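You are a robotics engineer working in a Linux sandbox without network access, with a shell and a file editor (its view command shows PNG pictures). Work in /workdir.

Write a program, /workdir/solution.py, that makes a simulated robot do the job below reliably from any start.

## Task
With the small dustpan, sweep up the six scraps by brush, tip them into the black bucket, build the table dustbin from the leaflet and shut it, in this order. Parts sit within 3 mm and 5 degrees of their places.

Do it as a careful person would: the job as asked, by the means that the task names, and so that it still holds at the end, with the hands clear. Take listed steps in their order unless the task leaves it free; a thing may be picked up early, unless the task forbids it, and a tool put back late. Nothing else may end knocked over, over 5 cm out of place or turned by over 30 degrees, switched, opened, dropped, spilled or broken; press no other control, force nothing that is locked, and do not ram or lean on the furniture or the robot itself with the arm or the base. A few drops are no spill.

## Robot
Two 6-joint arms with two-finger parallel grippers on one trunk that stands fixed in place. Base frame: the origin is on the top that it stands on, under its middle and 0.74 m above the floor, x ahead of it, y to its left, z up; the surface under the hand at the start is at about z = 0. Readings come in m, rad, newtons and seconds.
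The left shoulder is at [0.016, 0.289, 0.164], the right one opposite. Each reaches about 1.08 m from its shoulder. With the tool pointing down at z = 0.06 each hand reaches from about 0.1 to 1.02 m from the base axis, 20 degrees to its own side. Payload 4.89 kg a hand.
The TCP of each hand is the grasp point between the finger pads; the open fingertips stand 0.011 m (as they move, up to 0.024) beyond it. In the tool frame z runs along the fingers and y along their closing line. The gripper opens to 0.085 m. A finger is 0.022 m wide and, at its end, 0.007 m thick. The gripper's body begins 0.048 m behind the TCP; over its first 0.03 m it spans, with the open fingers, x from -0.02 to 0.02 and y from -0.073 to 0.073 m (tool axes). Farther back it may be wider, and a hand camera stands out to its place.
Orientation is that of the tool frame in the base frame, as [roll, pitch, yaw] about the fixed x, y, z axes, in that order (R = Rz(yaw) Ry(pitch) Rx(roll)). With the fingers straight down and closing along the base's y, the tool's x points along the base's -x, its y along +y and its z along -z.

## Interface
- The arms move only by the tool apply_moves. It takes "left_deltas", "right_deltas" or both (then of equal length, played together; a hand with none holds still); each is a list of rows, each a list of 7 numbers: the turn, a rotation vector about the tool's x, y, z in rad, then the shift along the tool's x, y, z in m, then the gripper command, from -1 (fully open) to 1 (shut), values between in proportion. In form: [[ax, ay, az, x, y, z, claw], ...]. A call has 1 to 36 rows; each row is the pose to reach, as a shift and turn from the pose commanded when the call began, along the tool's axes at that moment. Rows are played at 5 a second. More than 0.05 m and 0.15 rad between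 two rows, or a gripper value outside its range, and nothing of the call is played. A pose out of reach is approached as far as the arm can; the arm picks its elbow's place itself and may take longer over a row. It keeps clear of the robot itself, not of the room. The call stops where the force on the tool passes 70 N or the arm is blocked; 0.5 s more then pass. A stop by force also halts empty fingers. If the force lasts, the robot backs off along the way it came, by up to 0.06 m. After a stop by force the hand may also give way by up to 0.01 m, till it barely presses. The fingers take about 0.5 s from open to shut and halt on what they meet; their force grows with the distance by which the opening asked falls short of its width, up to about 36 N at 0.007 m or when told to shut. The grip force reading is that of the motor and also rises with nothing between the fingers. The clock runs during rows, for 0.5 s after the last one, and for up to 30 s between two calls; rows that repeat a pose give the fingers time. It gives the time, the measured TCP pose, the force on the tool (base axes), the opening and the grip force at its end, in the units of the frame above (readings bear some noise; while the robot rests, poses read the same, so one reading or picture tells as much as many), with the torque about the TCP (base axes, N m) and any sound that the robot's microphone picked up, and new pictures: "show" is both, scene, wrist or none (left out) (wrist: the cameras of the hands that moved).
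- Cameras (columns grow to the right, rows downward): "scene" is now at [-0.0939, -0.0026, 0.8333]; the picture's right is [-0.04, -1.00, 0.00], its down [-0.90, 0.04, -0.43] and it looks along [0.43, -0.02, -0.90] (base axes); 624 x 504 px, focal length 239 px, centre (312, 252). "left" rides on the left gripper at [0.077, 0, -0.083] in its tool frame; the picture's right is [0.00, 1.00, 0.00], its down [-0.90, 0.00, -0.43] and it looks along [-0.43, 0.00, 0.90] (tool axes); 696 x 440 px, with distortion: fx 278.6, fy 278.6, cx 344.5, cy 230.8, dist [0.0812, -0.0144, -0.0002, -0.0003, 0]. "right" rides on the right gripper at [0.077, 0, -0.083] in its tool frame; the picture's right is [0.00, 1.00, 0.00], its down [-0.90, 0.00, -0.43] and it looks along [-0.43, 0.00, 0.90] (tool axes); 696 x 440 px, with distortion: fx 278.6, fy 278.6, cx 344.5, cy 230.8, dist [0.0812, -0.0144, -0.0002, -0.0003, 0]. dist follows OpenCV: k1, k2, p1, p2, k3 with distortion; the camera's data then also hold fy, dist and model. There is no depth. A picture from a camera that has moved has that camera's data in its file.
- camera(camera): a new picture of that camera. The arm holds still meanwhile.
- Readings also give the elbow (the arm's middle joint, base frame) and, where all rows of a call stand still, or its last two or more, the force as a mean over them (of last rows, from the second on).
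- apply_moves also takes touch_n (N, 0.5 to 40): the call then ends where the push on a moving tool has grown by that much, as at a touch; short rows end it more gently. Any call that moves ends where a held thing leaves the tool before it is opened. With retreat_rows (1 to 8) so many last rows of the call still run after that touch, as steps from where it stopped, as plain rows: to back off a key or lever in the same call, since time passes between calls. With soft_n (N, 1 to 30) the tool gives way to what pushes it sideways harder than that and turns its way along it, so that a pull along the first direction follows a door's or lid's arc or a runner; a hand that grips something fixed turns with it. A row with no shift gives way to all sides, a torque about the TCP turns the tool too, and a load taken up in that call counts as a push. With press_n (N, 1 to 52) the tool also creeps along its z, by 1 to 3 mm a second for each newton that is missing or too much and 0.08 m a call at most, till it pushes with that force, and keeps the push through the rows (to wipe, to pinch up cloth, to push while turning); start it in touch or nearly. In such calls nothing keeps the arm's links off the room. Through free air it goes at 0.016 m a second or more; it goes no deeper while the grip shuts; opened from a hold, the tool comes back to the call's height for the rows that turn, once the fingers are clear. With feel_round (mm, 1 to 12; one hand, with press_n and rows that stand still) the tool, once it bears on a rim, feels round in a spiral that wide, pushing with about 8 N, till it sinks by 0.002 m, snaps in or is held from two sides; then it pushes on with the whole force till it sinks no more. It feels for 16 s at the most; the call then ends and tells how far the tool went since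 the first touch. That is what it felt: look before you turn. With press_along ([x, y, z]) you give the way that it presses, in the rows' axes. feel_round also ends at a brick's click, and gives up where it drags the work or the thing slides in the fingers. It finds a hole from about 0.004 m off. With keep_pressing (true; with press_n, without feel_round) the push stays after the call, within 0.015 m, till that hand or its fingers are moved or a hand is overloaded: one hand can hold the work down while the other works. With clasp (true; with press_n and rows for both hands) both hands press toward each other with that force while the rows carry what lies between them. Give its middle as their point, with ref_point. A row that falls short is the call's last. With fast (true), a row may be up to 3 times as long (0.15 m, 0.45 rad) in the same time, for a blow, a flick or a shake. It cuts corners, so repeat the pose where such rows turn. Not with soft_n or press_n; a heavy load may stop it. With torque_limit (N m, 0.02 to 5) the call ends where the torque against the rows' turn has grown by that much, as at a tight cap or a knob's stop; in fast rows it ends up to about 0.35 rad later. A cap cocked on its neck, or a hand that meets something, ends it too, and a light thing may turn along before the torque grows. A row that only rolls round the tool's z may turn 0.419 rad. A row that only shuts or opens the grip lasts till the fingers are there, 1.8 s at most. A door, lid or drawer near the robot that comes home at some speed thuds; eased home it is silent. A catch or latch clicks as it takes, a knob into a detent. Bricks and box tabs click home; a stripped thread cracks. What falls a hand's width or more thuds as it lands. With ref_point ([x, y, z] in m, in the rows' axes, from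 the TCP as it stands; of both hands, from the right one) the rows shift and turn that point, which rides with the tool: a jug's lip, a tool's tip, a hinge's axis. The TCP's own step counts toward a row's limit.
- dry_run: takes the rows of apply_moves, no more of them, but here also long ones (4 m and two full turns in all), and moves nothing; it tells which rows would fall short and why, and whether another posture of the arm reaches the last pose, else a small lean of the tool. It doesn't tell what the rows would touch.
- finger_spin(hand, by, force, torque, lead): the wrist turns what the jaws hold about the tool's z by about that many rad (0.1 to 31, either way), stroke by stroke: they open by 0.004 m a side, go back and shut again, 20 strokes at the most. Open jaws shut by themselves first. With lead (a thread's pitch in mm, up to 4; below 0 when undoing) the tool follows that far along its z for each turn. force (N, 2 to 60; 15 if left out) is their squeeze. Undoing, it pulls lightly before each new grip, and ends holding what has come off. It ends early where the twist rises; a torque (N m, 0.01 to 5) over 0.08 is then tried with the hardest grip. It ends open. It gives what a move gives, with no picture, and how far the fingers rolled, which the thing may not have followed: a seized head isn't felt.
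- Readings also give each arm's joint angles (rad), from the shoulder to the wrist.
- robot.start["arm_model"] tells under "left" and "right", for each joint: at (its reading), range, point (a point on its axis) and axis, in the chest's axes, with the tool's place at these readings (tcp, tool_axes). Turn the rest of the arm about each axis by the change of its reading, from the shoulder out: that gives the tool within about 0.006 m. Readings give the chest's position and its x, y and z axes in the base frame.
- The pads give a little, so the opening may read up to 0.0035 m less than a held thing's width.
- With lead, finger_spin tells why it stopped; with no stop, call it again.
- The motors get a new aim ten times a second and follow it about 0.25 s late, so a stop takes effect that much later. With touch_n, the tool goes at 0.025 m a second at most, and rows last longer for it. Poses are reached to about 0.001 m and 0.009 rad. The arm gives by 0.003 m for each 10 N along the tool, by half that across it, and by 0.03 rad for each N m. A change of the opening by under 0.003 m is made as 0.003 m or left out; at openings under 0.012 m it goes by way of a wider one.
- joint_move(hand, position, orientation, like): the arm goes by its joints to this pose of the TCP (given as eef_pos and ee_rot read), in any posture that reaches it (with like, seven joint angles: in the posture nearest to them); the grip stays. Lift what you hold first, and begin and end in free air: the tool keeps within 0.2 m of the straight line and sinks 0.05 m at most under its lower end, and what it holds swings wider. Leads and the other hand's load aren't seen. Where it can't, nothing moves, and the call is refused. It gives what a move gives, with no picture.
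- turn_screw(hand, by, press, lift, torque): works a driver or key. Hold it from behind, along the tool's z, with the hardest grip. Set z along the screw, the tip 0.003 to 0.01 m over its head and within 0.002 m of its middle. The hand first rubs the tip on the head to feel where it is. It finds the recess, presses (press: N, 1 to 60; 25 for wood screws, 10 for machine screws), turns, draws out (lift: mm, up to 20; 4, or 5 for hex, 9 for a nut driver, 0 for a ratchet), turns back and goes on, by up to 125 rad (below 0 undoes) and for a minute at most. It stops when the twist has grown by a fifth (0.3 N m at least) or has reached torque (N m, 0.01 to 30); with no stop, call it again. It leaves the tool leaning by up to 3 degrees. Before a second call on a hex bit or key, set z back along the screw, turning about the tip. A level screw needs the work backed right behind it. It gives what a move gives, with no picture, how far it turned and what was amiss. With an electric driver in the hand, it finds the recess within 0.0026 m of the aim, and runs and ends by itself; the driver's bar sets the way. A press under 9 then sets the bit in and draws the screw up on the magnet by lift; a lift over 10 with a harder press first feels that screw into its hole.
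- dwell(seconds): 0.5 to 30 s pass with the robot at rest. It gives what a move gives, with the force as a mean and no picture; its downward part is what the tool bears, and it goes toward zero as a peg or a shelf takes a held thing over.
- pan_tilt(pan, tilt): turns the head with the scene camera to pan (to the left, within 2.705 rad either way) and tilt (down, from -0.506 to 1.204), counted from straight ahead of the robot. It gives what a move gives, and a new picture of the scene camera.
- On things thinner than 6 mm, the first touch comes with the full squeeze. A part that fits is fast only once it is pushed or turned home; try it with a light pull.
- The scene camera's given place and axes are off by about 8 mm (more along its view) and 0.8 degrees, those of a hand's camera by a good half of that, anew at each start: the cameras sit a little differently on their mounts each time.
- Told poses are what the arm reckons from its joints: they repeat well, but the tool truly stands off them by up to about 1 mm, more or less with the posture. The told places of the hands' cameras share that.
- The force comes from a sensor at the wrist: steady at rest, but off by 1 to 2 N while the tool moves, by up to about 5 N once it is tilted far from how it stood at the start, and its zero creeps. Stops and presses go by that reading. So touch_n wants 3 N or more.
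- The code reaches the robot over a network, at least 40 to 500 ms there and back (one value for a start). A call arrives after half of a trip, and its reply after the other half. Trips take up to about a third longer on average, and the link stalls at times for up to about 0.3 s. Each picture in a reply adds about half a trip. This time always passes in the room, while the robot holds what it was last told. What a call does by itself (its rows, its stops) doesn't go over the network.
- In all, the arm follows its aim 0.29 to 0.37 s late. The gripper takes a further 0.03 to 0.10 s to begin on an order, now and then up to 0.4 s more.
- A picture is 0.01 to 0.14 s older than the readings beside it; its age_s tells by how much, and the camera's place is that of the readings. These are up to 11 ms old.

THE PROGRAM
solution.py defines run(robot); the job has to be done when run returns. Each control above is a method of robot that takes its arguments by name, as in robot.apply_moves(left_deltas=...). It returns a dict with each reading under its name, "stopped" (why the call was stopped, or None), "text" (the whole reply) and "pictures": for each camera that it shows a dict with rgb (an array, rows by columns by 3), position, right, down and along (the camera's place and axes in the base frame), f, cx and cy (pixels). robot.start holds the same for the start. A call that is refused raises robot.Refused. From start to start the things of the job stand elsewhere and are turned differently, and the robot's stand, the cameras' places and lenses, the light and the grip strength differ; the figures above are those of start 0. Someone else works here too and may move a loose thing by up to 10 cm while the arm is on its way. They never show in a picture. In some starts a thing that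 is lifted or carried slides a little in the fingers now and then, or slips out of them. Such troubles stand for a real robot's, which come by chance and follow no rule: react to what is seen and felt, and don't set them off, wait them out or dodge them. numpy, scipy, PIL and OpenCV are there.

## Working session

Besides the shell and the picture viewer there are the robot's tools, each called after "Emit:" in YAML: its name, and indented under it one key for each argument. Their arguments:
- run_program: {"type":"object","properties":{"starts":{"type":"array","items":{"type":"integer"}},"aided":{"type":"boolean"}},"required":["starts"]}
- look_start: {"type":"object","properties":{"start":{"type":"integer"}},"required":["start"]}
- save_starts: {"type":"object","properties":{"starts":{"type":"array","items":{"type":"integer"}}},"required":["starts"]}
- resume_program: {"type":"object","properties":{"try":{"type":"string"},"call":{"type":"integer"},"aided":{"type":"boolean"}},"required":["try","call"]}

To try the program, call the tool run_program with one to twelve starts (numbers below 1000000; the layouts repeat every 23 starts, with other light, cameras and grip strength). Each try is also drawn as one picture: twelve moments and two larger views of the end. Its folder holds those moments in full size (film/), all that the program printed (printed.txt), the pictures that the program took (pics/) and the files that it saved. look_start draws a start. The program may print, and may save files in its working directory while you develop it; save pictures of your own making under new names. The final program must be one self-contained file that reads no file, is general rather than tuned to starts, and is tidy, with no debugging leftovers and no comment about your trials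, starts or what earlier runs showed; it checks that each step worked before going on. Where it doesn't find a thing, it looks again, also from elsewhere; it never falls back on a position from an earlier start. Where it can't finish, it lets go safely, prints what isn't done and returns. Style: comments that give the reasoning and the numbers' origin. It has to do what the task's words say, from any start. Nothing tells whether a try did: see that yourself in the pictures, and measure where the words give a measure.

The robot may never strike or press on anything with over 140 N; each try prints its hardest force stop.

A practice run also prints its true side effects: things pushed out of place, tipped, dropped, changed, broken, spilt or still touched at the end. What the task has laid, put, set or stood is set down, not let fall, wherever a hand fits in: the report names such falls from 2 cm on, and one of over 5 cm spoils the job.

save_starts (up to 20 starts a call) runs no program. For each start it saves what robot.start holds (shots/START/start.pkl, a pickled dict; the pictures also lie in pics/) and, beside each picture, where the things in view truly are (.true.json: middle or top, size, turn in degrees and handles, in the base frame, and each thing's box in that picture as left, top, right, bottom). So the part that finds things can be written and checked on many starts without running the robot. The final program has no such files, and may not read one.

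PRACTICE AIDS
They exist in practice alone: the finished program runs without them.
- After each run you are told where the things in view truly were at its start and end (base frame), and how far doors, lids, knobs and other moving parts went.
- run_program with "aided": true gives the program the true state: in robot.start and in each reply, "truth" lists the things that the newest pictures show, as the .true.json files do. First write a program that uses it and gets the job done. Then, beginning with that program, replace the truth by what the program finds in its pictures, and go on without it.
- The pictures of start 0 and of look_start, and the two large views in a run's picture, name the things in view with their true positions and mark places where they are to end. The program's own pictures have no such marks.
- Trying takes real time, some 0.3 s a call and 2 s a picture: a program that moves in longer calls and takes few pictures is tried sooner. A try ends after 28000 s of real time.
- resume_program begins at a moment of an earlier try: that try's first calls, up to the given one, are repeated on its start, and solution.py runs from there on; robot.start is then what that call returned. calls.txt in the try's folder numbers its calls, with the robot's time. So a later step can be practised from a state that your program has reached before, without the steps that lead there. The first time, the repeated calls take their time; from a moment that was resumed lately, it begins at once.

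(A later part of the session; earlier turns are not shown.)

```bash
cd /workdir; cat src/56_grasps.py src/60_mover.py src/62_watcher.py
```

```text
# ---------------------------------------------------------------------------------------
# Grasps.
# ---------------------------------------------------------------------------------------

# The tool's pose in the thing's frame, the width between the pads, the opening with which the
# hand comes, and a cost: 0 for a grasp as good as can be, about 1 for a poor one.
Grasp = collections.namedtuple("Grasp", "pose width opening cost")
LEANS = np.array([0, -15, 15, -30, 30, -45, 45]) * DEG


def pinches(place, heading, width, depths, leans=LEANS, cost=0.0, slant=0.0):
    """Grasps from above at a place (mm), closing along the y of a frame turned by the heading.
    The fingertips go beyond the place by one of the depths (mm, the best first), and the hand
    leans about its closing line. Slant is the lean of the pinched wall itself."""
    frame = shift(*np.array(place) * MM) @ turn(z=heading) @ turn(x=slant) @ DOWN
    return [Grasp(frame @ turn(y=lean) @ turn(z=flip) @ shift(z=depth * MM - tip_reach(width * MM)), width * MM,
                  (width + 2 * play) * MM, cost + 0.15 * rank + 0.3 * (play < 5))
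            for rank, depth in enumerate(depths) for lean in leans for flip in (0, math.pi) for play in (6, 3.5)]


def wall_pinches(wide, deep, top, width, depths, offsets=(0,), **more):
    """Pinches of each wall of a tube, whose walls' middles lie wide and deep apart. The thing's
    weight twists a pinch that is off the middle of a wall."""
    return [grasp for quarter in range(4) for offset in offsets
            for grasp in pinches(apply(turn(z=quarter * math.pi / 2), (offset, (deep, wide)[quarter % 2] / 2, top)),
                                 quarter * math.pi / 2, width, depths, cost=abs(offset) / 150 + 0.1 * (quarter % 2), **more)]


def all_round(middle, width, frame=np.eye(4), cost=0.0, depths=(7, 2, -3), offsets=(0, -4, 4)):
    """Pinches across the y of a frame, from every side: for small things, which may lie anyhow."""
    return [grasp._replace(pose=shift(*np.array(middle) * MM) @ frame @ turn(y=angle) @ grasp.pose)
            for angle in np.arange(0, 360, 15) * DEG for offset in offsets
            for grasp in pinches((offset, 0, 0), 0, width, depths, leans=(0,), cost=cost + abs(offset) / 30)]


def fitting(grasps, *things):
    """The grasps in which the hand, open or shut, presses into the things with nothing but its pads' faces."""
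    poses = np.array([grasp.pose for grasp in grasps])
    fine = np.ones(len(grasps), bool)
    for gaps, spare in (([grasp.opening for grasp in grasps], 1.5 * MM), ([grasp.width for grasp in grasps], -0.8 * MM)):
        for back in (0, 0.012, 0.03) if spare > 0 else (0,):
            room = distance_to(things, carried(poses @ shift(z=-back), hand_balls(gaps)), 0.05) - HAND[:, 5]
            fine &= room.min(1) > spare
    return list(itertools.compress(grasps, fine))


@functools.cache
def grasps_of(name):
    """The widths are those that the fingers read on the parts."""
    across_x, across_z = turn(z=math.pi / 2), turn(x=math.pi / 2)
    thing = Thing(name, KINDS[name].shape, np.eye(4))
    if name == "collar":      # by a wall and the ledge above it, beside the tenons
        return fitting(wall_pinches(123, 103, 30, 15, (20, 15), (0, -24, 24, -30, 30)), thing, open_lid())
    if name in TENONS:
        # On the bin a finger has no room behind the label, whose plate is wider than its body.
        by_plate = all_round((7, 0, 12), 42, depths=(7, 3), offsets=(0,)) if name == "label" else []
        thickness = 16.6 if name == "label" else 14
        return fitting(by_plate + all_round((0, 0, 11), 30) + all_round((thickness / 2 - 7, 0, 11), thickness, across_x, 0.4)
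                       + all_round((0, 0, 11), 22, across_z, 0.2), thing)
    return fitting({
        # Between its pockets the plinth has a block, which is over its middle.
        "plinth": lambda: pinches((0, 0, 20.5), math.pi / 2, 49, (6.5, 4.5), LEANS[:5]),
        # In its pocket a roll stands out by little more than half, so it is best held by its ends.
        "roll": lambda: (all_round((0, 0, 12.5), 60, depths=(1, -2), offsets=(0,))
                         + all_round((0, 0, 12.5), 25, across_x, 0.5, depths=(5,), offsets=(0,))),
        "pod": lambda: [grasp for heading in np.arange(0, 180, 20) * DEG
                        for grasp in all_round((0, 0, 14), 28, turn(z=heading), depths=(2,), offsets=(0,))],
        # The shell's pinch takes in its flange; in the shell the bucket stands out by only 10 mm.
        "shell": lambda: wall_pinches(130.5, 110.5, 138, 6.5, (25,)),
        "bucket": lambda: wall_pinches(115, 95, 114, 3, (18, 8, 6), slant=-math.atan2(5, 114)),
        "hoop": lambda: wall_pinches(124.3, 104.3, 12, 4.2, (6, 4), (0, -20, 20), leans=LEANS[:5]),
        # Where the pan's handle is out of reach, a wall will do; the fingers stay above the scraps.
        "pan": lambda: ([grasp for y in (120, 135) for grasp in pinches((0, y, 32), math.pi / 2, 17.5, (12,), cost=(y - 120) / 100)]
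                        + [grasp for x in (-53.5, 53.5) for grasp in pinches((x, 76, 35), math.pi / 2, 3, (13,), cost=1.5)]),
        "brush": lambda: pinches((0, 0, 42), 0, 33.5, (10, 6)),
    }[name](), thing)


def open_lid():
    return Thing("lid", LID, HINGE @ turn(x=-LID_OPEN))


# ---------------------------------------------------------------------------------------
# Finding the way.
# ---------------------------------------------------------------------------------------

# Room that is kept free. A hand at work moves slowly and has just looked; under way it lags
# and cuts corners. The robot itself refuses to bring a hand within 35 mm of its own links.
WORK, TRANSIT, ARM_ROOM, OWN_ROOM, ARMS_APART = 0.0012, 0.012, 0.008, 0.038, 0.035
WAITING = {"right": shift(0.42, -0.40, 0.38) @ DOWN, "left": shift(0.45, 0.27, 0.38) @ DOWN}


def lean_of(poses):
    """How far a tool leans from straight down."""
    return np.arccos(np.clip(-poses[..., 2, 2], -1, 1))


class Mover(Rig):
    """Moves the arms clear of the things, of the robot and of each other."""

    def __init__(self, robot):
        super().__init__(robot)
        self.things = []

    def others(self, *things):
        """All things but these and their riders."""
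        group = [member for thing in things if thing for member in thing.group()]
        return [thing for thing in self.things if thing not in group]

    def load_points(self, hand):
        return apply(inverse(self.pose(hand)), self.load[hand].points()) if self.load[hand] else NO_LOAD

    def balls(self, hand, poses=None):
        """The figure of an arm with its present opening and load; by default, as it stands."""
        return figure(hand, self.pose(hand)[None] if poses is None else poses, self.gap(hand), self.load_points(hand))

    def slack(self, hand, poses, gaps, things, spare, load=NO_LOAD, other_arm=None):
        """By how much each tool pose (rows) keeps more than the room due, for each ball of the
        robot and each other limit (columns). The other arm counts by the balls given, or else
        by its fixed column."""
        balls = figure(hand, poses, gaps, load)
        arm, hands, loads = balls[:, ARM_BALLS], balls[:, HAND_BALLS], balls[:, LOAD_BALLS]
        if other_arm is None:
            other_arm = self.balls(OTHER[hand])[0, COLUMN]

        def room(some, within):
            return np.minimum(distance_to(things, some[..., :3], within), some[..., 2]) - some[..., 3]

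        # The balls round the gripper's body and links are rougher than those of the pads.
        rough = np.minimum(HAND[:, 5] - HAND[:, 5].min(), 0.003)
        return np.column_stack([
            room(arm, 0.085) - ARM_ROOM, room(hands, 0.06) - spare - rough, room(loads, 0.03) - spare,
            0.1 * joints(hand, poses)[1],
            ball_gaps(hands, balls[:, LOWER_ARM]) - OWN_ROOM, ball_gaps(hands, balls[:, FOREARM_BALLS]) - 0.015,
            ball_gaps(balls[:, WRIST_BALLS], balls[:, LOWER_ARM]) - 0.02, ball_gaps(loads, balls[:, :WRIST_BALLS.start]) - 0.015,
            ball_gaps(balls[:, ARM_BALLS.start:], MAST) - 0.015, ball_gaps(balls[:, ARM_BALLS.start:], other_arm) - ARMS_APART])

    def route(self, hand, start, goal, gap, things, load=NO_LOAD, other_arm=None):
        """Legs that lead from start to goal, or None. The hand rises no higher than it must, so
        that a thing which slips out does not fall far."""
        def check(poses):
            return self.slack(hand, poses, gap, things, TRANSIT, load, other_arm)

        ends = np.stack([start, goal])
        tight = check(ends)
        if tight[1].min() < -TRANSIT - 0.002:
            return None

        def free(poses):
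            # Where an end is in a tight spot, the room is won back as the hand gets away from it.
            away = [0.1 * norm(poses[:, :2, 3] - end[:2, 3]) + 0.01 * norm(rotvec(inverse(end) @ poses)) for end in ends]
            due = np.minimum(np.minimum(tight[0] + away[0][:, None], tight[1] + away[1][:, None]), 0) - 0.0007
            return (check(poses) >= due).all()

        def swung(a, b):
            for winding in (0, 1, -1):
                poses = swing(hand, a, b, winding)
                if joints(hand, poses)[1].min() > min(joints(hand, ends)[1].min(), 0) - 0.02 and free(poses[::4]) and free(poses):
                    return poses
            return None

        if apart(start, goal)[0] < 0.05 and apart(start, goal)[1] < 0.3 and free(line(start, goal, 0.008)):
            return [line(start, goal)]
        tops = [[start], [goal]]
        for height in np.arange(min(start[2, 3], goal[2, 3]), 0.48, 0.03):
            for top in tops:
                if top[-1][2, 3] < height < top[-1][2, 3] + 0.031 and free(line(top[-1], raised(top[-1], height), 0.01)):
                    top.append(raised(top[-1], height))
            a, b = tops[0][-1], tops[1][-1]
            if height < max(a[2, 3], b[2, 3]) + 1e-6 and (across := swung(a, b)) is not None:
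                return [line(start, a), across, line(b, goal)]
        return self.detour(hand, tops, check, swung)

    def detour(self, hand, tops, check, swung):
        """Legs by way of a third pose, drawn at random; tops are the poses above the start and
        the goal that can be reached straight up."""
        start, goal = tops[0][0], tops[1][0]
        vias = np.array([shift(*RANDOM.uniform((0.1, -0.65, 0.2), (0.65, 0.65, 0.5)) - end[:3, 3]) @ end for end in (start, goal) * 150])
        vias[:, :3, :3] = Rotation.from_rotvec(RANDOM.uniform(-2, 2, (len(vias), 1)) * UP).as_matrix() @ vias[:, :3, :3]
        vias = vias[joints(hand, vias)[1] > 0.1]
        vias = vias[check(vias).min(1) > 0]
        for via in vias[np.argsort(norm(vias[:, :3, 3] - start[:3, 3]) + norm(vias[:, :3, 3] - goal[:3, 3]))][:25]:
            a, b = ([pose for pose in top if pose[2, 3] <= via[2, 3] or pose is top[0]][-1] for top in tops)
            if (there := swung(a, via)) is not None and (back := swung(via, b)) is not None:
                return [line(start, a), there, back, line(b, goal)]
        return None

    def parkings(self, hand, busy):
        """Poses, the nearest first, in which this arm is clear of the things and of these balls."""
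        here, side = self.pose(hand), MIRROR[hand]
        poses = [raised(here, height) for height in (0.25, 0.35)]
        for bearing, reach, height in itertools.product(np.arange(-140, 70, 20) * DEG, (0.3, 0.42, 0.55), (0.25, 0.38, 0.5)):
            place = (SHOULDER * (1, 1, 0) + (reach * math.cos(bearing), reach * math.sin(bearing), height)) * side
            if self.load[hand]:
                poses += [shift(*place) @ turn(z=yaw) @ shift(*-here[:3, 3]) @ here for yaw in (-1, 0, 1)]
            else:
                poses.append(shift(*place) @ turn(z=bearing * side[1]) @ DOWN)
        poses = np.array(poses)
        poses = poses[joints(hand, poses)[1] > 0]
        poses = poses[self.slack(hand, poses, self.gap(hand), self.others(self.load[hand]), TRANSIT, self.load_points(hand),
                                 self.balls(OTHER[hand])[0]).min(1) > 0]
        gaps = np.array([ball_gaps(balls, busy) for balls in self.balls(hand, poses)[:, ARM_BALLS.start:]])
        # An arm that waits on its own side is least likely to be in the way again.
        cost = 0.5 * norm(poses[:, :3, 3] - here[:3, 3]) + norm(poses[:, :3, 3] - WAITING[hand][:3, 3]) - 3 * np.minimum(gaps, 0.15)
        return [poses[i] for i in np.argsort(cost) if gaps[i] > ARMS_APART]

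    def in_the_way(self, hand, busy):
        return ball_gaps(self.balls(hand)[0, ARM_BALLS.start:], busy) < ARMS_APART

    def my_route(self, hand, goal, other_arm=None):
        return self.route(hand, self.pose(hand), goal, self.gap(hand), self.others(self.load[hand]), self.load_points(hand), other_arm)

    def run_legs(self, hand, legs):
        for leg in legs:
            if max(apart(self.pose(hand), leg[-1])) > 0.002 or len(leg) > 1:
                self.follow(hand, leg, 0.6 if self.load[hand] else 1.0)

    def make_way(self, hand, busy):
        """Legs that take this arm out of the space of these balls: each way that there is."""
        if not self.in_the_way(hand, busy):
            yield [self.pose(hand)[None]]
        for pose in self.parkings(hand, busy)[:5]:
            if legs := self.my_route(hand, pose, self.balls(OTHER[hand])[0]):
                yield legs

    def plan(self, hand, goal, work):
        """Legs on which the other arm makes way, and legs for this hand to its goal; or None.
        Best is if the other arm is clear of the shortest route, and not only of the work."""
        other = OTHER[hand]
        if legs := self.my_route(hand, goal):
            for aside in self.make_way(other, np.concatenate([work, thinned(self.balls(hand, np.concatenate(legs)))])):
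                return aside, legs
            for aside in itertools.islice(self.make_way(other, work), 3):
                if legs := self.my_route(hand, goal, self.balls(other, aside[-1][-1:])[0]):
                    return aside, legs
        return None

    def travel(self, hand, goal, then=(), sight=np.zeros((0, 4), "f4"), other_stays=False):
        """Takes a hand to a pose. The other arm first makes way, also for the poses that this
        hand takes then and for the balls round a line of sight, unless it is to stay."""
        if other_stays:
            plan = [], self.my_route(hand, goal, self.balls(OTHER[hand])[0])
        else:
            work = np.concatenate([thinned(self.balls(hand, np.array([goal, *then]))), sight])
            plan = self.plan(hand, goal, work)
            if not plan:
                # The arms may hem each other in, so that this one has to withdraw to its own side first.
                middle = np.array([(x, 0.1 * MIRROR[hand][1], z, 0.2) for x in (0.1, 0.3, 0.5) for z in (0, 0.25, 0.5)], "f4")
                self.run_legs(hand, next(self.make_way(hand, middle), []))
                plan = self.plan(hand, goal, work)
        if not plan or not plan[1]:
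            raise NoWay(f"the {hand} hand finds no way to {goal[:3, 3].round(2)}")
        self.run_legs(OTHER[hand], plan[0])
        self.run_legs(hand, plan[1])


def thinned(balls):
    """One list of the balls of several figures, with one ball left of all that nearly coincide."""
    balls = balls[:, ARM_BALLS.start:].reshape(-1, 4)
    balls = balls[np.argsort(-balls[:, 3], kind="stable")]
    return balls[np.unique(np.rint(balls[:, :3] / 0.02), axis=0, return_index=True)[1]] + np.float32((0, 0, 0, 0.008))


# ---------------------------------------------------------------------------------------
# Looking.
# ---------------------------------------------------------------------------------------

# The first pictures: the camera's place, its heading and its lean from straight down (degrees).
# The hands stay above the 0.27 m of the leaflet, and the arms' low shoulders swing little.
SURVEY = {"right": [(0.30, -0.36, 0.42, 0, 10), (0.36, -0.10, 0.40, 0, 45), (0.36, -0.20, 0.42, 80, 20),
                    (0.42, -0.08, 0.42, 160, 15), (0.30, 0.05, 0.40, -80, 20), (0.22, -0.12, 0.36, 0, 5)],
          "left": [(0.32, 0.24, 0.42, 0, 10), (0.36, 0.10, 0.40, 0, 45), (0.36, 0.20, 0.42, -80, 20),
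                   (0.42, 0.12, 0.42, -160, 15), (0.32, 0.14, 0.42, 80, 25), (0.22, 0.08, 0.40, 0, 5)]}
WHOLE_TABLE = ((0.3, 0), (1.1, 1.8), 0.003)
# Shares of a thing's edges met in a picture: a right pose has 0.4 to 0.9, a wrong one up to
# 0.35 after a search, and about 0.1 where the thing is gone.
SURE, FOUND, THERE, GONE = 0.45, 0.38, 0.28, 0.14
ON_TABLE = (0.004, 0.004, 0, 0, 0, 0.07)      # the doubt about a thing that was seen from afar


def camera_pose(picture):
    pose = shift(*picture["position"])
    pose[:3, :3] = Rotation.from_matrix(np.column_stack([picture[axis] for axis in ("right", "down", "along")])).as_matrix()
    return pose


class Watcher(Mover):
    """Finds the things with the hands' cameras, and notices when one is no longer in its place."""

    def __init__(self, robot):
        super().__init__(robot)
        self.mount = {hand: inverse(self.pose(hand)) @ camera_pose(robot.start["pictures"][hand]) for hand in HANDS}
        self.mount_error = {hand: np.eye(4) for hand in HANDS}
        self.table = None
        self.missing = []      # things that have to be looked for before they are touched
        self.inspected = []    # clips of which it is known which way up they lie

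    def lose(self, thing):
        if thing not in self.missing:
            self.missing.append(thing)
        if thing in self.inspected:
            self.inspected.remove(thing)

    def named(self, name):
        return next(thing for thing in self.things if thing.name == name)

    def in_sight(self, *without):
        """The things that may hide others."""
        return self.others(self.table, *without)

    def camera_at(self, hand, x, y, z, heading, lean):
        """The tool pose that puts its camera at a place, leaning from straight down toward the heading."""
        return flat(x, y, heading, z) @ turn(y=-lean) @ DOWN @ turn(z=math.pi / 2) @ inverse(self.mount[hand])

    def look(self, hand):
        picture = self.robot.camera(camera=hand)["pictures"][hand]
        told = camera_pose(picture)
        fingers = Thing("fingers", gripper_shape(self.gap(hand)), told @ inverse(self.mount[hand]))
        body = np.concatenate([MAST, self.balls(hand)[0, :WRIST_BALLS.start], self.balls(OTHER[hand])[0, :LOAD_BALLS.start]])
        view = View(picture, told @ self.mount_error[hand], fingers, body)
        if not self.load[hand]:
            self.review(view)
        return view

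    def review(self, view):
        """Notes the loose things that a picture should show well and does not."""
        for thing in self.others(*self.load.values(), *self.missing):
            if thing.loose and norm(thing.middle() - view.camera[:3, 3]) < 0.4:
                pose = thing.pose.copy()
                share, count = fit(thing, [view], self.in_sight(), ON_TABLE, rounds=1)
                thing.put(pose)
                if share < GONE and count > 0.2 * len(thing.shape.points):
                    self.lose(thing)

    def follow_up(self, thing, views, doubt, frame=None, least=THERE):
        """Corrects a thing's pose by new pictures. Returns whether they show it near where it was."""
        pose = thing.pose.copy()
        if fit(thing, views, self.in_sight(), doubt, frame)[0] >= least:
            return True
        thing.put(pose)
        return False

    def look_at(self, point, distance, count=2, leans=(20, 35, 50)):
        """Pictures of a point, taken by the empty hands from sides as different as can be."""
        options = []
        for hand in HANDS:
            if not self.load[hand]:
                sides = list(itertools.product(np.arange(0, 360, 20) * DEG, np.array(leans) * DEG, distance + np.array([0, 0.07, 0.15])))
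                rays = np.array([(math.cos(h) * math.sin(t), math.sin(h) * math.sin(t), -math.cos(t)) for h, t, _ in sides])
                eyes = point - np.array(sides)[:, 2:] * rays
                poses = np.array([self.camera_at(hand, *eye, *side[:2]) for eye, side in zip(eyes, sides)])
                for i in np.flatnonzero(self.slack(hand, poses, FULL_GAP, self.others(*self.load.values()), TRANSIT).min(1) > 0):
                    sight = np.array([(*(point + part * (eyes[i] - point)), 0.01) for part in np.linspace(0.3, 1, 6)], "f4")
                    own = np.concatenate([MAST, figure(hand, poses[i:i + 1], FULL_GAP)[0, :WRIST_BALLS.start]])
                    blocked = hidden(sight[:1, :3] * 0.5 + point * 0.5, eyes[i], self.in_sight(*self.load.values()))[0]
                    cost = 4 * sides[i][2] + 0.8 * norm(eyes[i] - SHOULDER * MIRROR[hand]) + 2 * blocked
                    if not shaded(point[None], eyes[i], own + (0, 0, 0, 0.02))[0]:
                        options.append((cost, hand, poses[i], rays[i], sight))
        views, taken, last = [], [], None
        for _ in range(count + 8):
            if len(views) == count or not options:
                break
            costs = [cost + 0.15 * apart(pose, self.pose(hand))[1] + 0.3 * (last == OTHER[hand])
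                     - 1.5 * min([norm(ray - other) for other in taken], default=0) for cost, hand, pose, ray, _ in options]
            _, hand, pose, ray, sight = options.pop(int(np.argmin(costs)))
            try:
                self.travel(hand, pose, sight=sight)
            except NoWay:
                options = [option for option in options if option[1] != hand or apart(option[2], pose)[0] > 0.1]
                continue
            taken.append(ray)
            self.grip(hand, FULL_GAP)
            views.append(self.look(hand))
            last = hand
        return views

    def scan(self):
        """Pictures that cover the whole table."""
        spots = apply(self.table.pose, [(x, y, 0) for y in (-0.48, -0.2, 0.1, 0.42) for x in (-0.15, 0.15)])
        return [view for spot in spots for view in self.look_at(spot, 0.38, 1, (10, 25, 40))]

    def survey(self):
        """Calibrates the cameras and finds all things. Until then, the back of the table counts as taken."""
        self.things = [Thing("unseen", Shape([Prism(400, 1600, 0, 270, x=760)]), np.eye(4))]
        for hand in HANDS:
            self.glide(hand, raised(self.pose(hand), 0.34), 1.0)
        for hand in HANDS:
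            self.travel(hand, WAITING[hand], other_stays=True)
        views = []
        for hand, places in SURVEY.items():
            own = []
            for x, y, z, heading, lean in places:
                self.travel(hand, self.camera_at(hand, x, y, z, heading * DEG, lean * DEG), other_stays=True)
                own.append(self.look(hand))
            self.travel(hand, WAITING[hand], other_stays=True)
            self.mount_error[hand] = mount_error(own)
            for view in own:
                view.camera = view.camera @ self.mount_error[hand]
            views += own
        self.take_stock(Chart(views, *WHOLE_TABLE))
        return views

    def take_stock(self, chart):
        self.table = Thing("table", TABLE, chart.places(TABLE, np.eye(4), np.arange(-6, 6.1, 0.5) * DEG, 1)[0][1])
        leaflet = Thing("leaflet", LEAFLET, chart.places(LEAFLET, np.eye(4), np.arange(-15, 16) * DEG, 1)[0][1])
        self.things = [self.table, leaflet]
        for name, kind in KINDS.items():
            for _ in range(2 if name == "roll" else 1):
                thing = Thing(name, kind.shape, shift(z=-1))
                if name == "collar":
                    thing.riders.append(open_lid())
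                    thing.riders[0].move(thing.pose)
                if locate(thing, chart, self.in_sight())[0] < SURE:
                    self.missing.append(thing)
                self.things += thing.group()

    def find(self, thing):
        """Looks for a thing round its last known place and, failing that, all over the table."""
        for wide in (False, True, True):
            if wide:
                locate(thing, Chart(self.scan(), *WHOLE_TABLE), self.in_sight(thing))
            spot, pose = thing.middle() * (1, 1, 0), thing.pose.copy()
            views = self.look_at(spot + 0.02 * UP, 0.3, 3, (15, 30, 45))
            if views and locate(thing, Chart(views, spot[:2], 0.45, 0.003), self.in_sight(thing))[0] >= FOUND:
                self.missing = [other for other in self.missing if other is not thing]
                return
            thing.put(pose)
        raise Trouble(f"the {thing.name} is nowhere to be seen")

    def inspect(self, thing):
        """Which way up a clip lies shows only from near by and from several sides."""
        views = self.look_at(thing.middle(), 0.17, 3, (35, 50))
        pose = thing.pose.copy()
        if not views or locate(thing, Chart(views, thing.middle()[:2], 0.16, 0.002), self.in_sight(thing))[0] < FOUND:
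            thing.put(pose)
            self.lose(thing)
            raise Trouble(f"the {thing.name} is not where it was")
        self.inspected.append(thing)

    def catch_up(self):
        """Finds again whatever has gone from its place."""
        for thing in list(self.missing):
            self.find(thing)
```

```bash
cd /workdir; cat src/64_handler.py
```

```text
# ---------------------------------------------------------------------------------------
# Taking things up and putting them down.
# ---------------------------------------------------------------------------------------

# The poses that a thing is to go through, whether it is let go at the last one, and a cost.
Track = collections.namedtuple("Track", "poses lets_go cost")
Way = collections.namedtuple("Way", "cost hand grasp track")
BACK = 0.07          # from how far a hand comes along its fingers, and looks first
LETTING_GO = 0.007   # by how much the fingers open to let go
DETOUR = 2.0         # the cost of setting a thing down on the way, to take it anew


def lowering(goal, entry=0.0, cost=0.0):
    """The track straight down to a goal, for a thing that meets its seat this far above it."""
    return Track([shift(z=height) @ goal for height in (entry + 0.025, entry / 2 + 0.008, 0)], True, cost)


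class Handler(Watcher):
    """Chooses hand and grasp for each purpose. Where none will do, it first clears away what
    is in the way, or sets the thing down elsewhere to take it anew."""

    def __init__(self, robot):
        super().__init__(robot)
        self.reserved = {}      # places that must stay free, as lists of twins of things
        self.grasp = {hand: None for hand in HANDS}
        self.origin = {hand: None for hand in HANDS}      # where a hand's load was taken from
        self.homes = {}         # where the tools stood before the robot took them

    def costs(self, hand, grasps, track, things, coming=False):
        """What it costs to hold a thing by each of these grasps along a track; infinite where
        the robot has no room. A hand that is coming is opened wider than one that lets go."""
        if not grasps:
            return np.zeros(0)
        poses, widths, openings = (np.array(column) for column in list(zip(*grasps))[:3])
        trials = [(pose, 0, widths) for pose in track.poses]
        if track.lets_go:
            trials = [(track.poses[-1], back, openings if coming else widths + LETTING_GO)
                      for back in (0, 0.012, 0.035, BACK)] + trials
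        least, alive = np.full(len(grasps), 0.005), np.arange(len(grasps))
        for pose, back, _ in trials:
            alive = alive[joints(hand, pose @ poses[alive] @ shift(z=-back))[1] > 0] if len(alive) else alive
        for pose, back, gaps in trials:
            if len(alive):
                slack = self.slack(hand, pose @ poses[alive] @ shift(z=-back), gaps[alive], things, WORK).min(1)
                least[alive] = np.minimum(least[alive], slack)
                alive = alive[slack > 0]
        tools = track.poses[-1] @ poses[alive]
        costs = np.full(len(grasps), np.inf)
        costs[alive] = (track.cost + 0.8 * lean_of(tools) ** 2 + 80 * (0.005 - least[alive])
                        + norm(tools[:, :3, 3] - SHOULDER * MIRROR[hand]) ** 2)
        return costs

    def holds(self, thing, tracks, things, coming=False):
        """For each empty hand, the grasps that suit one of the tracks."""
        found = {}
        for hand in HANDS:
            grasps = [] if self.load[hand] else grasps_of(thing.name)
            costs = np.min([self.costs(hand, grasps, track, things, coming) for track in tracks], 0)
            found[hand] = [grasps[i] for i in np.flatnonzero(np.isfinite(costs))]
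        return found

    def ways(self, thing, tracks, whim=0.0):
        """The ways to take a thing from where it is along one of the tracks, the best first.
        With a whim, chance has a say, so that a way that failed is not tried over and over."""
        ways, things = [], self.others(thing)
        for hand, grasps in self.holds(thing, [lowering(thing.pose)], things, coming=True).items():
            taking = self.costs(hand, grasps, lowering(thing.pose), things, coming=True) + [grasp.cost for grasp in grasps]
            for track in tracks if grasps else ():
                costs = taking + self.costs(hand, grasps, track, things) + whim * RANDOM.random(len(grasps))
                ways += [Way(costs[i], hand, grasps[i], track) for i in np.argsort(costs)[:3] if np.isfinite(costs[i])]
        return sorted(ways, key=lambda way: way.cost)

    def has_room(self, thing, hand, grasp, track):
        """Whether the other arm can keep out of the way while a hand takes a thing along a track."""
        load = apply(inverse(thing.pose @ grasp.pose), thing.points())
        busy = thinned(figure(hand, np.array(track.poses) @ grasp.pose, grasp.opening, load))
        return not self.in_the_way(OTHER[hand], busy) or bool(self.parkings(OTHER[hand], busy))

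    def best_way(self, thing, tracks, whim=0.0):
        """The best way for which there is room, and a route from the thing to the track; or None."""
        here = lowering(thing.pose)
        for way in self.ways(thing, tracks, whim)[:8]:
            _, hand, grasp, track = way
            if self.has_room(thing, hand, grasp, track) and self.has_room(thing, hand, grasp, here) and self.route(
                    hand, here.poses[0] @ grasp.pose, track.poses[0] @ grasp.pose, grasp.width, self.others(thing),
                    apply(inverse(thing.pose @ grasp.pose), thing.points())):
                return way
        return None

    def effort(self, thing, tracks):
        """The cost of taking a thing along one of the tracks, if need be after a detour."""
        if way := self.best_way(thing, tracks):
            return way.cost
        for hand, track in itertools.product(HANDS, tracks):
            costs = self.costs(hand, grasps_of(thing.name), track, self.others(thing))
            if np.isfinite(costs.min()) and self.has_room(thing, hand, grasps_of(thing.name)[costs.argmin()], track):
                return 1 + DETOUR + costs.min()
        return np.inf

    @contextlib.contextmanager
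    def supposing(self, moved=(), gone=()):
        """For planning: some things stand at other poses for the time being, and some are gone."""
        things, poses = self.things, [(thing, thing.pose.copy()) for thing, _ in moved]
        self.things = self.others(*gone)
        try:
            for thing, pose in moved:
                thing.put(pose)
            yield
        finally:
            self.things = things
            for thing, pose in poses:
                thing.put(pose)

    def blockers(self, thing, test):
        """The fewest loose things that have to go for a test to succeed; none, if that would not help."""
        found = sorted((other for other in self.others(thing) if other.loose), key=lambda other: -other.shape.radius)
        for other in [None] + found:
            fewer = [blocker for blocker in found if blocker is not other]
            with self.supposing(gone=fewer):
                if test():
                    found = fewer
                elif other is None:
                    return []
        return found

    def free_places(self, thing, rests=None, near=None, count=8):
        """Poses, the best first, in which a thing would stand well clear of the others and of the
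        places kept free: so many for each of its rests and eight headings."""
        cell, near = 0.01, thing.middle() if near is None else near
        spots = np.moveaxis(np.mgrid[-0.1:0.8:cell, -0.75:0.75:cell, 0:1][..., 0], 0, -1)
        room = np.minimum(-outside(*(np.abs(apply(inverse(self.table.pose), spots)[..., :2]) - (0.38, 0.62)).transpose(2, 0, 1)),
                          from_feet(spots) - 0.06)
        for other in self.in_sight(thing) + [twin for twins in self.reserved.values() for twin in twins]:
            # A hand needs more room beside a tall thing.
            room = np.minimum(room, other.room(spots) - 0.2 * min(other.shape.high[2], 0.15))
        # Close to an arm's base, only the other arm can reach a thing.
        remote = norm(spots - near) + 3 * np.maximum(0.2 - from_feet(spots), 0)
        places, reach = [], math.ceil(thing.shape.radius / cell) + 1
        for rest, eighth in itertools.product(rests or [self.attitude(thing)], range(-3, 5)):
            turned = turn(z=yaw_of(thing.pose @ inverse(rest)) + eighth * math.pi / 4) @ rest
            outline = np.rint(apply(turned, thing.shape.skin)[:, 1::-1] / cell).astype("i4") + reach
            covered = cv2.fillConvexPoly(np.zeros((2 * reach + 1,) * 2, "u1"), cv2.convexHull(outline), 1)
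            spare = ndimage.minimum_filter(room, footprint=covered, mode="constant")
            cost = np.where(spare > 0.008, remote + 8 * np.maximum(0.05 - spare, 0) + 0.01 * abs(eighth), np.inf)
            for _ in range(count):
                best = np.unravel_index(cost.argmin(), cost.shape)
                if np.isfinite(cost[best]):
                    places.append((cost[best], shift(*spots[best]) @ turned))
                    cost[norm(spots - spots[best]) < 0.07] = np.inf
        return [pose for _, pose in sorted(places, key=lambda place: place[0])]

    def attitude(self, thing):
        """The thing's attitude of rest that is nearest to how it lies or hangs."""
        return max(KINDS[thing.name].rests, key=lambda rest: rest[2, :3] @ thing.pose[2, :3])

    def stage(self, thing, tracks, starts, ends):
        """Where to set a thing down with one of the first grasps, to take it along the tracks with one
        of the second. Failing that, places where a clip at least lies more as it is needed."""
        things, found = self.others(thing), []
        for pose in self.free_places(thing, KINDS[thing.name].rests, near=np.array([0.33, 0.3 * thing.middle()[1], 0]), count=5):
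            track = lowering(pose)
            putting = min(self.costs(hand, starts[hand], track, things).min(initial=np.inf) for hand in HANDS)
            if np.isfinite(putting):
                taking = min(self.costs(hand, ends[hand], track, things, True).min(initial=np.inf) for hand in HANDS)
                found.append((putting + taking + norm(pose[:2, 3] - thing.pose[:2, 3]), putting + tilt_of(pose), pose))
            if sum(np.isfinite(entry[0]) for entry in found) >= 16:
                break
        stages = []
        for cost, _, pose in sorted(found, key=lambda entry: entry[0]):
            with self.supposing([(thing, pose)]):
                if np.isfinite(cost) and len(stages) < 4 and self.best_way(thing, tracks):
                    stages.append(lowering(pose, cost=cost))
        return stages or [lowering(pose, cost=cost) for _, cost, pose in sorted(found, key=lambda entry: entry[1])[:4]
                          if tilt_of(pose) < tilt_of(thing.pose) - 0.3]

    def take(self, thing, tracks, whim=0.0, depth=0):
        """Picks a thing up in a way that suits one of the tracks, and returns that way."""
        for _ in range(5):
            self.catch_up()
            if thing.name in TENONS and thing not in self.inspected:
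                self.inspect(thing)
            if way := self.best_way(thing, tracks, whim):
                self.pick(thing, way)
                return way
            if depth > 2:
                break
            here, things = [lowering(thing.pose)], self.others(thing)
            starts, ends = self.holds(thing, here, things, coming=True), self.holds(thing, tracks, things)
            if any(starts.values()) and any(ends.values()) and (stages := self.stage(thing, tracks, starts, ends)):
                self.bring(thing, stages, depth=3)
                continue
            blockers = self.blockers(thing, lambda: self.best_way(thing, tracks))
            if not any(starts.values()):
                blockers = blockers or self.blockers(thing, lambda: any(self.holds(thing, here, self.others(thing), True).values()))
            if not blockers:
                break
            self.reserved[thing] = [thing.twin(track.poses[-1]) for track in here + tracks[:1]]
            try:
                for blocker in blockers:
                    self.put_aside(blocker, depth + 1)
            finally:
                del self.reserved[thing]
        raise NoWay(f"no hand can take the {thing.name} as it is needed")

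    def pick(self, thing, way):
        """Looks at the thing from just before it, and then grips and lifts it."""
        hand, grasp = way.hand, way.grasp
        self.travel(hand, thing.pose @ grasp.pose @ shift(z=-BACK), then=[thing.pose @ grasp.pose])
        self.grip(hand, grasp.opening)
        for _ in range(3):
            before = thing.pose.copy()
            if not self.follow_up(thing, [self.look(hand)], ON_TABLE):
                self.lose(thing)
                raise Trouble(f"the {thing.name} is not where it was")
            tool = thing.pose @ grasp.pose
            if self.slack(hand, line(tool @ shift(z=-BACK), tool, 0.01), grasp.opening, self.others(thing), WORK).min() < -0.003:
                raise Trouble(f"the {thing.name} lies too near another thing for this grasp")
            if apart(before @ grasp.pose, tool)[0] < 0.003 and apart(before, thing.pose)[1] < 0.05:
                break
            self.glide(hand, tool @ shift(z=-BACK))
        self.glide(hand, tool @ shift(z=-0.04))
        touched = self.feel(hand, tool)
        if touched and apart(self.pose(hand), tool)[0] > 0.002:
            self.give_up_grip(hand, thing, grasp, "the fingers met something on their way to")
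        # The pads give, so that the opening reads up to 3.5 mm less than the width.
        if not max(grasp.width - 0.0045, grasp.width / 3) < self.grip(hand, 0) < grasp.width + 0.003:
            self.give_up_grip(hand, thing, grasp, "the fingers did not close as they should on")
        # Closing centres the thing between the pads; across that it stays where it was.
        offset = (inverse(self.pose(hand)) @ tool)[:3, 3] * (1, 0, 1)
        if thing.name in ("pan", "brush") and thing not in self.homes:
            self.homes[thing] = thing.pose.copy()
            self.reserved[thing.name] = [thing.twin()]
        self.load[hand], self.hold[hand] = thing, shift(*offset) @ inverse(grasp.pose)
        self.grasp[hand], self.origin[hand] = grasp, thing.pose.copy()
        self.glide(hand, shift(z=0.025) @ self.pose(hand), 0.15)
        self.check_load(hand, self.look(hand))

    def give_up_grip(self, hand, thing, grasp, reason):
        self.grip(hand, grasp.opening)
        self.glide(hand, self.pose(hand) @ shift(z=-BACK), 0.2)
        self.lose(thing)
        raise Trouble(f"{reason} the {thing.name}")

    def gripping(self, hand):
        return self.gap(hand) > max(self.grasp[hand].width - 0.0045, self.grasp[hand].width / 3)

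    def check_load(self, hand, view):
        """Sees how a held thing sits. The pads fix it across them; between them it may sink, and turn
        about the closing line. One picture tells the distance of a small thing only to some 3 mm, so
        other shifts are believed only where these will not do, and changes within the noise not at all."""
        thing, tool = self.load[hand], view.fingers[0].pose
        if not self.gripping(hand):
            raise Trouble(f"the {thing.name} has slipped out of the fingers")
        pads, before = tool @ shift(z=tip_reach(self.gap(hand)) - 0.006), thing.pose.copy()
        frame = flat(*pads[:2, 3], math.atan2(-tool[0, 1], tool[1, 1]), pads[2, 3])
        if not any(self.follow_up(thing, [view], doubt, frame) for doubt in (
                (0.0001, 0.0002, 0.002, 0.015, 0.03, 0.005), (0.0003, 0.0004, 0.006, 0.04, 0.12, 0.02), (0.004, 0.001, 0.006, 0.04, 0.12, 0.03))):
            raise Trouble(f"the {thing.name} is not seen in the fingers as it was gripped")
        if norm(apply(thing.pose, thing.shape.skin) - apply(before, thing.shape.skin)).max() < 0.0015:
            thing.put(before)
        self.hold[hand] = inverse(tool) @ thing.pose

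    def put(self, hand, track, base=None):
        """Lowers the held thing along a track and lets go. With a base, the track is one on it."""
        thing = self.load[hand]
        above, goal = track.poses[0], track.poses[-1]
        self.travel(hand, above @ inverse(self.hold[hand]), then=[goal @ inverse(self.hold[hand])])
        for attempt in range(4):
            for _ in range(3):
                view = self.look(hand)
                self.check_load(hand, view)
                if base:
                    before = base.pose.copy()
                    self.follow_up(base, [view], (0.002, 0.002, 0.0005, 0, 0, 0.02))
                    above, goal = (base.pose @ inverse(before) @ pose for pose in (above, goal))
                distance, angle = apart(thing.pose, above)
                if distance < 0.003 and angle < 0.04:
                    break
                self.glide(hand, above @ inverse(self.hold[hand]))
            # After a miss, try a little beside the place that the picture tells.
            beside = shift(*(attempt > 0) * 0.0015 * np.array([math.cos(2.1 * attempt), math.sin(2.1 * attempt)]))
            self.glide(hand, shift(z=-0.018) @ beside @ above @ inverse(self.hold[hand]), 0.2)
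            self.feel(hand, shift(z=-0.004) @ beside @ goal @ inverse(self.hold[hand]), 0.002)
            if thing.pose[2, 3] < goal[2, 3] + (0.003 if base else 0.006):
                self.let_go(hand, goal)
                return
            self.glide(hand, shift(z=above[2, 3] - thing.pose[2, 3]) @ self.pose(hand), 0.2)
        raise Trouble(f"the {thing.name} does not go down into its place")

    def let_go(self, hand, goal):
        thing, self.load[hand] = self.load[hand], None
        self.grip(hand, self.grasp[hand].width + LETTING_GO)
        self.follow(hand, np.array([self.pose(hand) @ shift(z=-back) for back in (0.015, BACK)]), 0.25)
        thing.put(goal)

    def bring(self, thing, tracks, depth=0):
        """Takes a thing to a place on the table, and sees that it stands there."""
        def once(whim):
            way = self.take(thing, tracks, whim, depth)
            self.put(way.hand, way.track)
            if not self.follow_up(thing, [self.look(way.hand)], ON_TABLE):
                self.lose(thing)
                raise Trouble(f"the {thing.name} did not stay where it was put")
        self.persist(once)

    def put_aside(self, thing, depth=0):
        places = [pose for pose in self.free_places(thing, count=6) if apart(pose, thing.pose)[0] > 0.05]
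        if not places:
            raise NoWay(f"there is no free place for the {thing.name}")
        self.bring(thing, [lowering(pose, cost=i / 40) for i, pose in enumerate(places[:32])], depth)

    def persist(self, step, tries=5):
        """Repeats a step until it works, emptying the hands in between."""
        for attempt in range(tries):
            try:
                return step(0.25 * attempt)
            except Trouble as trouble:
                print(f"Trouble: {trouble}.")
                self.empty_hands()
                if attempt == tries - 1 or isinstance(trouble, NoWay) and attempt > 0:
                    raise

    def empty_hands(self):
        """Sets down what the hands hold; what they have lost is to be looked for."""
        for hand in HANDS:
            thing = self.load[hand]
            if thing and self.gripping(hand):
                self.set_down(hand)
            if thing:
                self.load[hand] = None
                thing.put(flat(*thing.middle()[:2], yaw_of(thing.pose)) @ self.attitude(thing))
                self.lose(thing)

    def set_down(self, hand):
        """Lowers the held thing onto the table, if it can be where it was taken from."""
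        thing, grasp = self.load[hand], self.grasp[hand]._replace(pose=inverse(self.hold[hand]))
        things, origin = self.others(thing), self.origin[hand]
        on_table = apply(origin, thing.shape.skin)[:, 2].min() < 0.003
        for pose in [origin] * int(on_table) + self.free_places(thing, count=20):
            track = lowering(pose)
            if np.isfinite(self.costs(hand, [grasp], track, things)[0]):
                with contextlib.suppress(NoWay):
                    self.travel(hand, track.poses[0] @ grasp.pose, then=[pose @ grasp.pose])
                    self.feel(hand, shift(z=-0.01) @ pose @ grasp.pose, 0.002)
                    return self.let_go(hand, pose)
        raise Stuck(f"there is no place to set the {thing.name} down")

    def put_back(self, tool):
        """Returns a tool to where it stood, if need be by way of another grasp."""
        tracks = [lowering(self.homes[tool] @ turn(z=yaw), cost=abs(yaw)) for yaw in (0, -0.2, 0.2)]
        for hand in HANDS:
            if self.load[hand] is tool:
                if np.isfinite(self.costs(hand, [self.grasp[hand]], tracks[0], self.others(tool))[0]):
                    self.put(hand, tracks[0])
                    if not self.follow_up(tool, [self.look(hand)], ON_TABLE):
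                        self.lose(tool)
                self.empty_hands()
        if tool in self.missing or not self.at_home(tool):
            self.bring(tool, tracks)

    def stow(self, tool):
        """A tool that cannot go back to its place just now can still do so at the end."""
        try:
            self.put_back(tool)
        except Trouble as trouble:
            print(f"Trouble: {trouble}.")
            self.empty_hands()

    def at_home(self, tool):
        """The task allows 5 cm and 30 degrees; half of that counts here."""
        return same_place(tool.name, tool.pose, self.homes[tool], 0.025, 15 * DEG)

    def tidy_up(self):
        for tool in self.homes:
            if not self.at_home(tool):
                self.put_back(tool)

    def stand_clear(self):
        """Ends with empty hands, well away from the work."""
        with contextlib.suppress(Trouble, Stuck):
            self.empty_hands()
        for hand in HANDS:
            with contextlib.suppress(Trouble):
                self.travel(hand, WAITING[hand])
```

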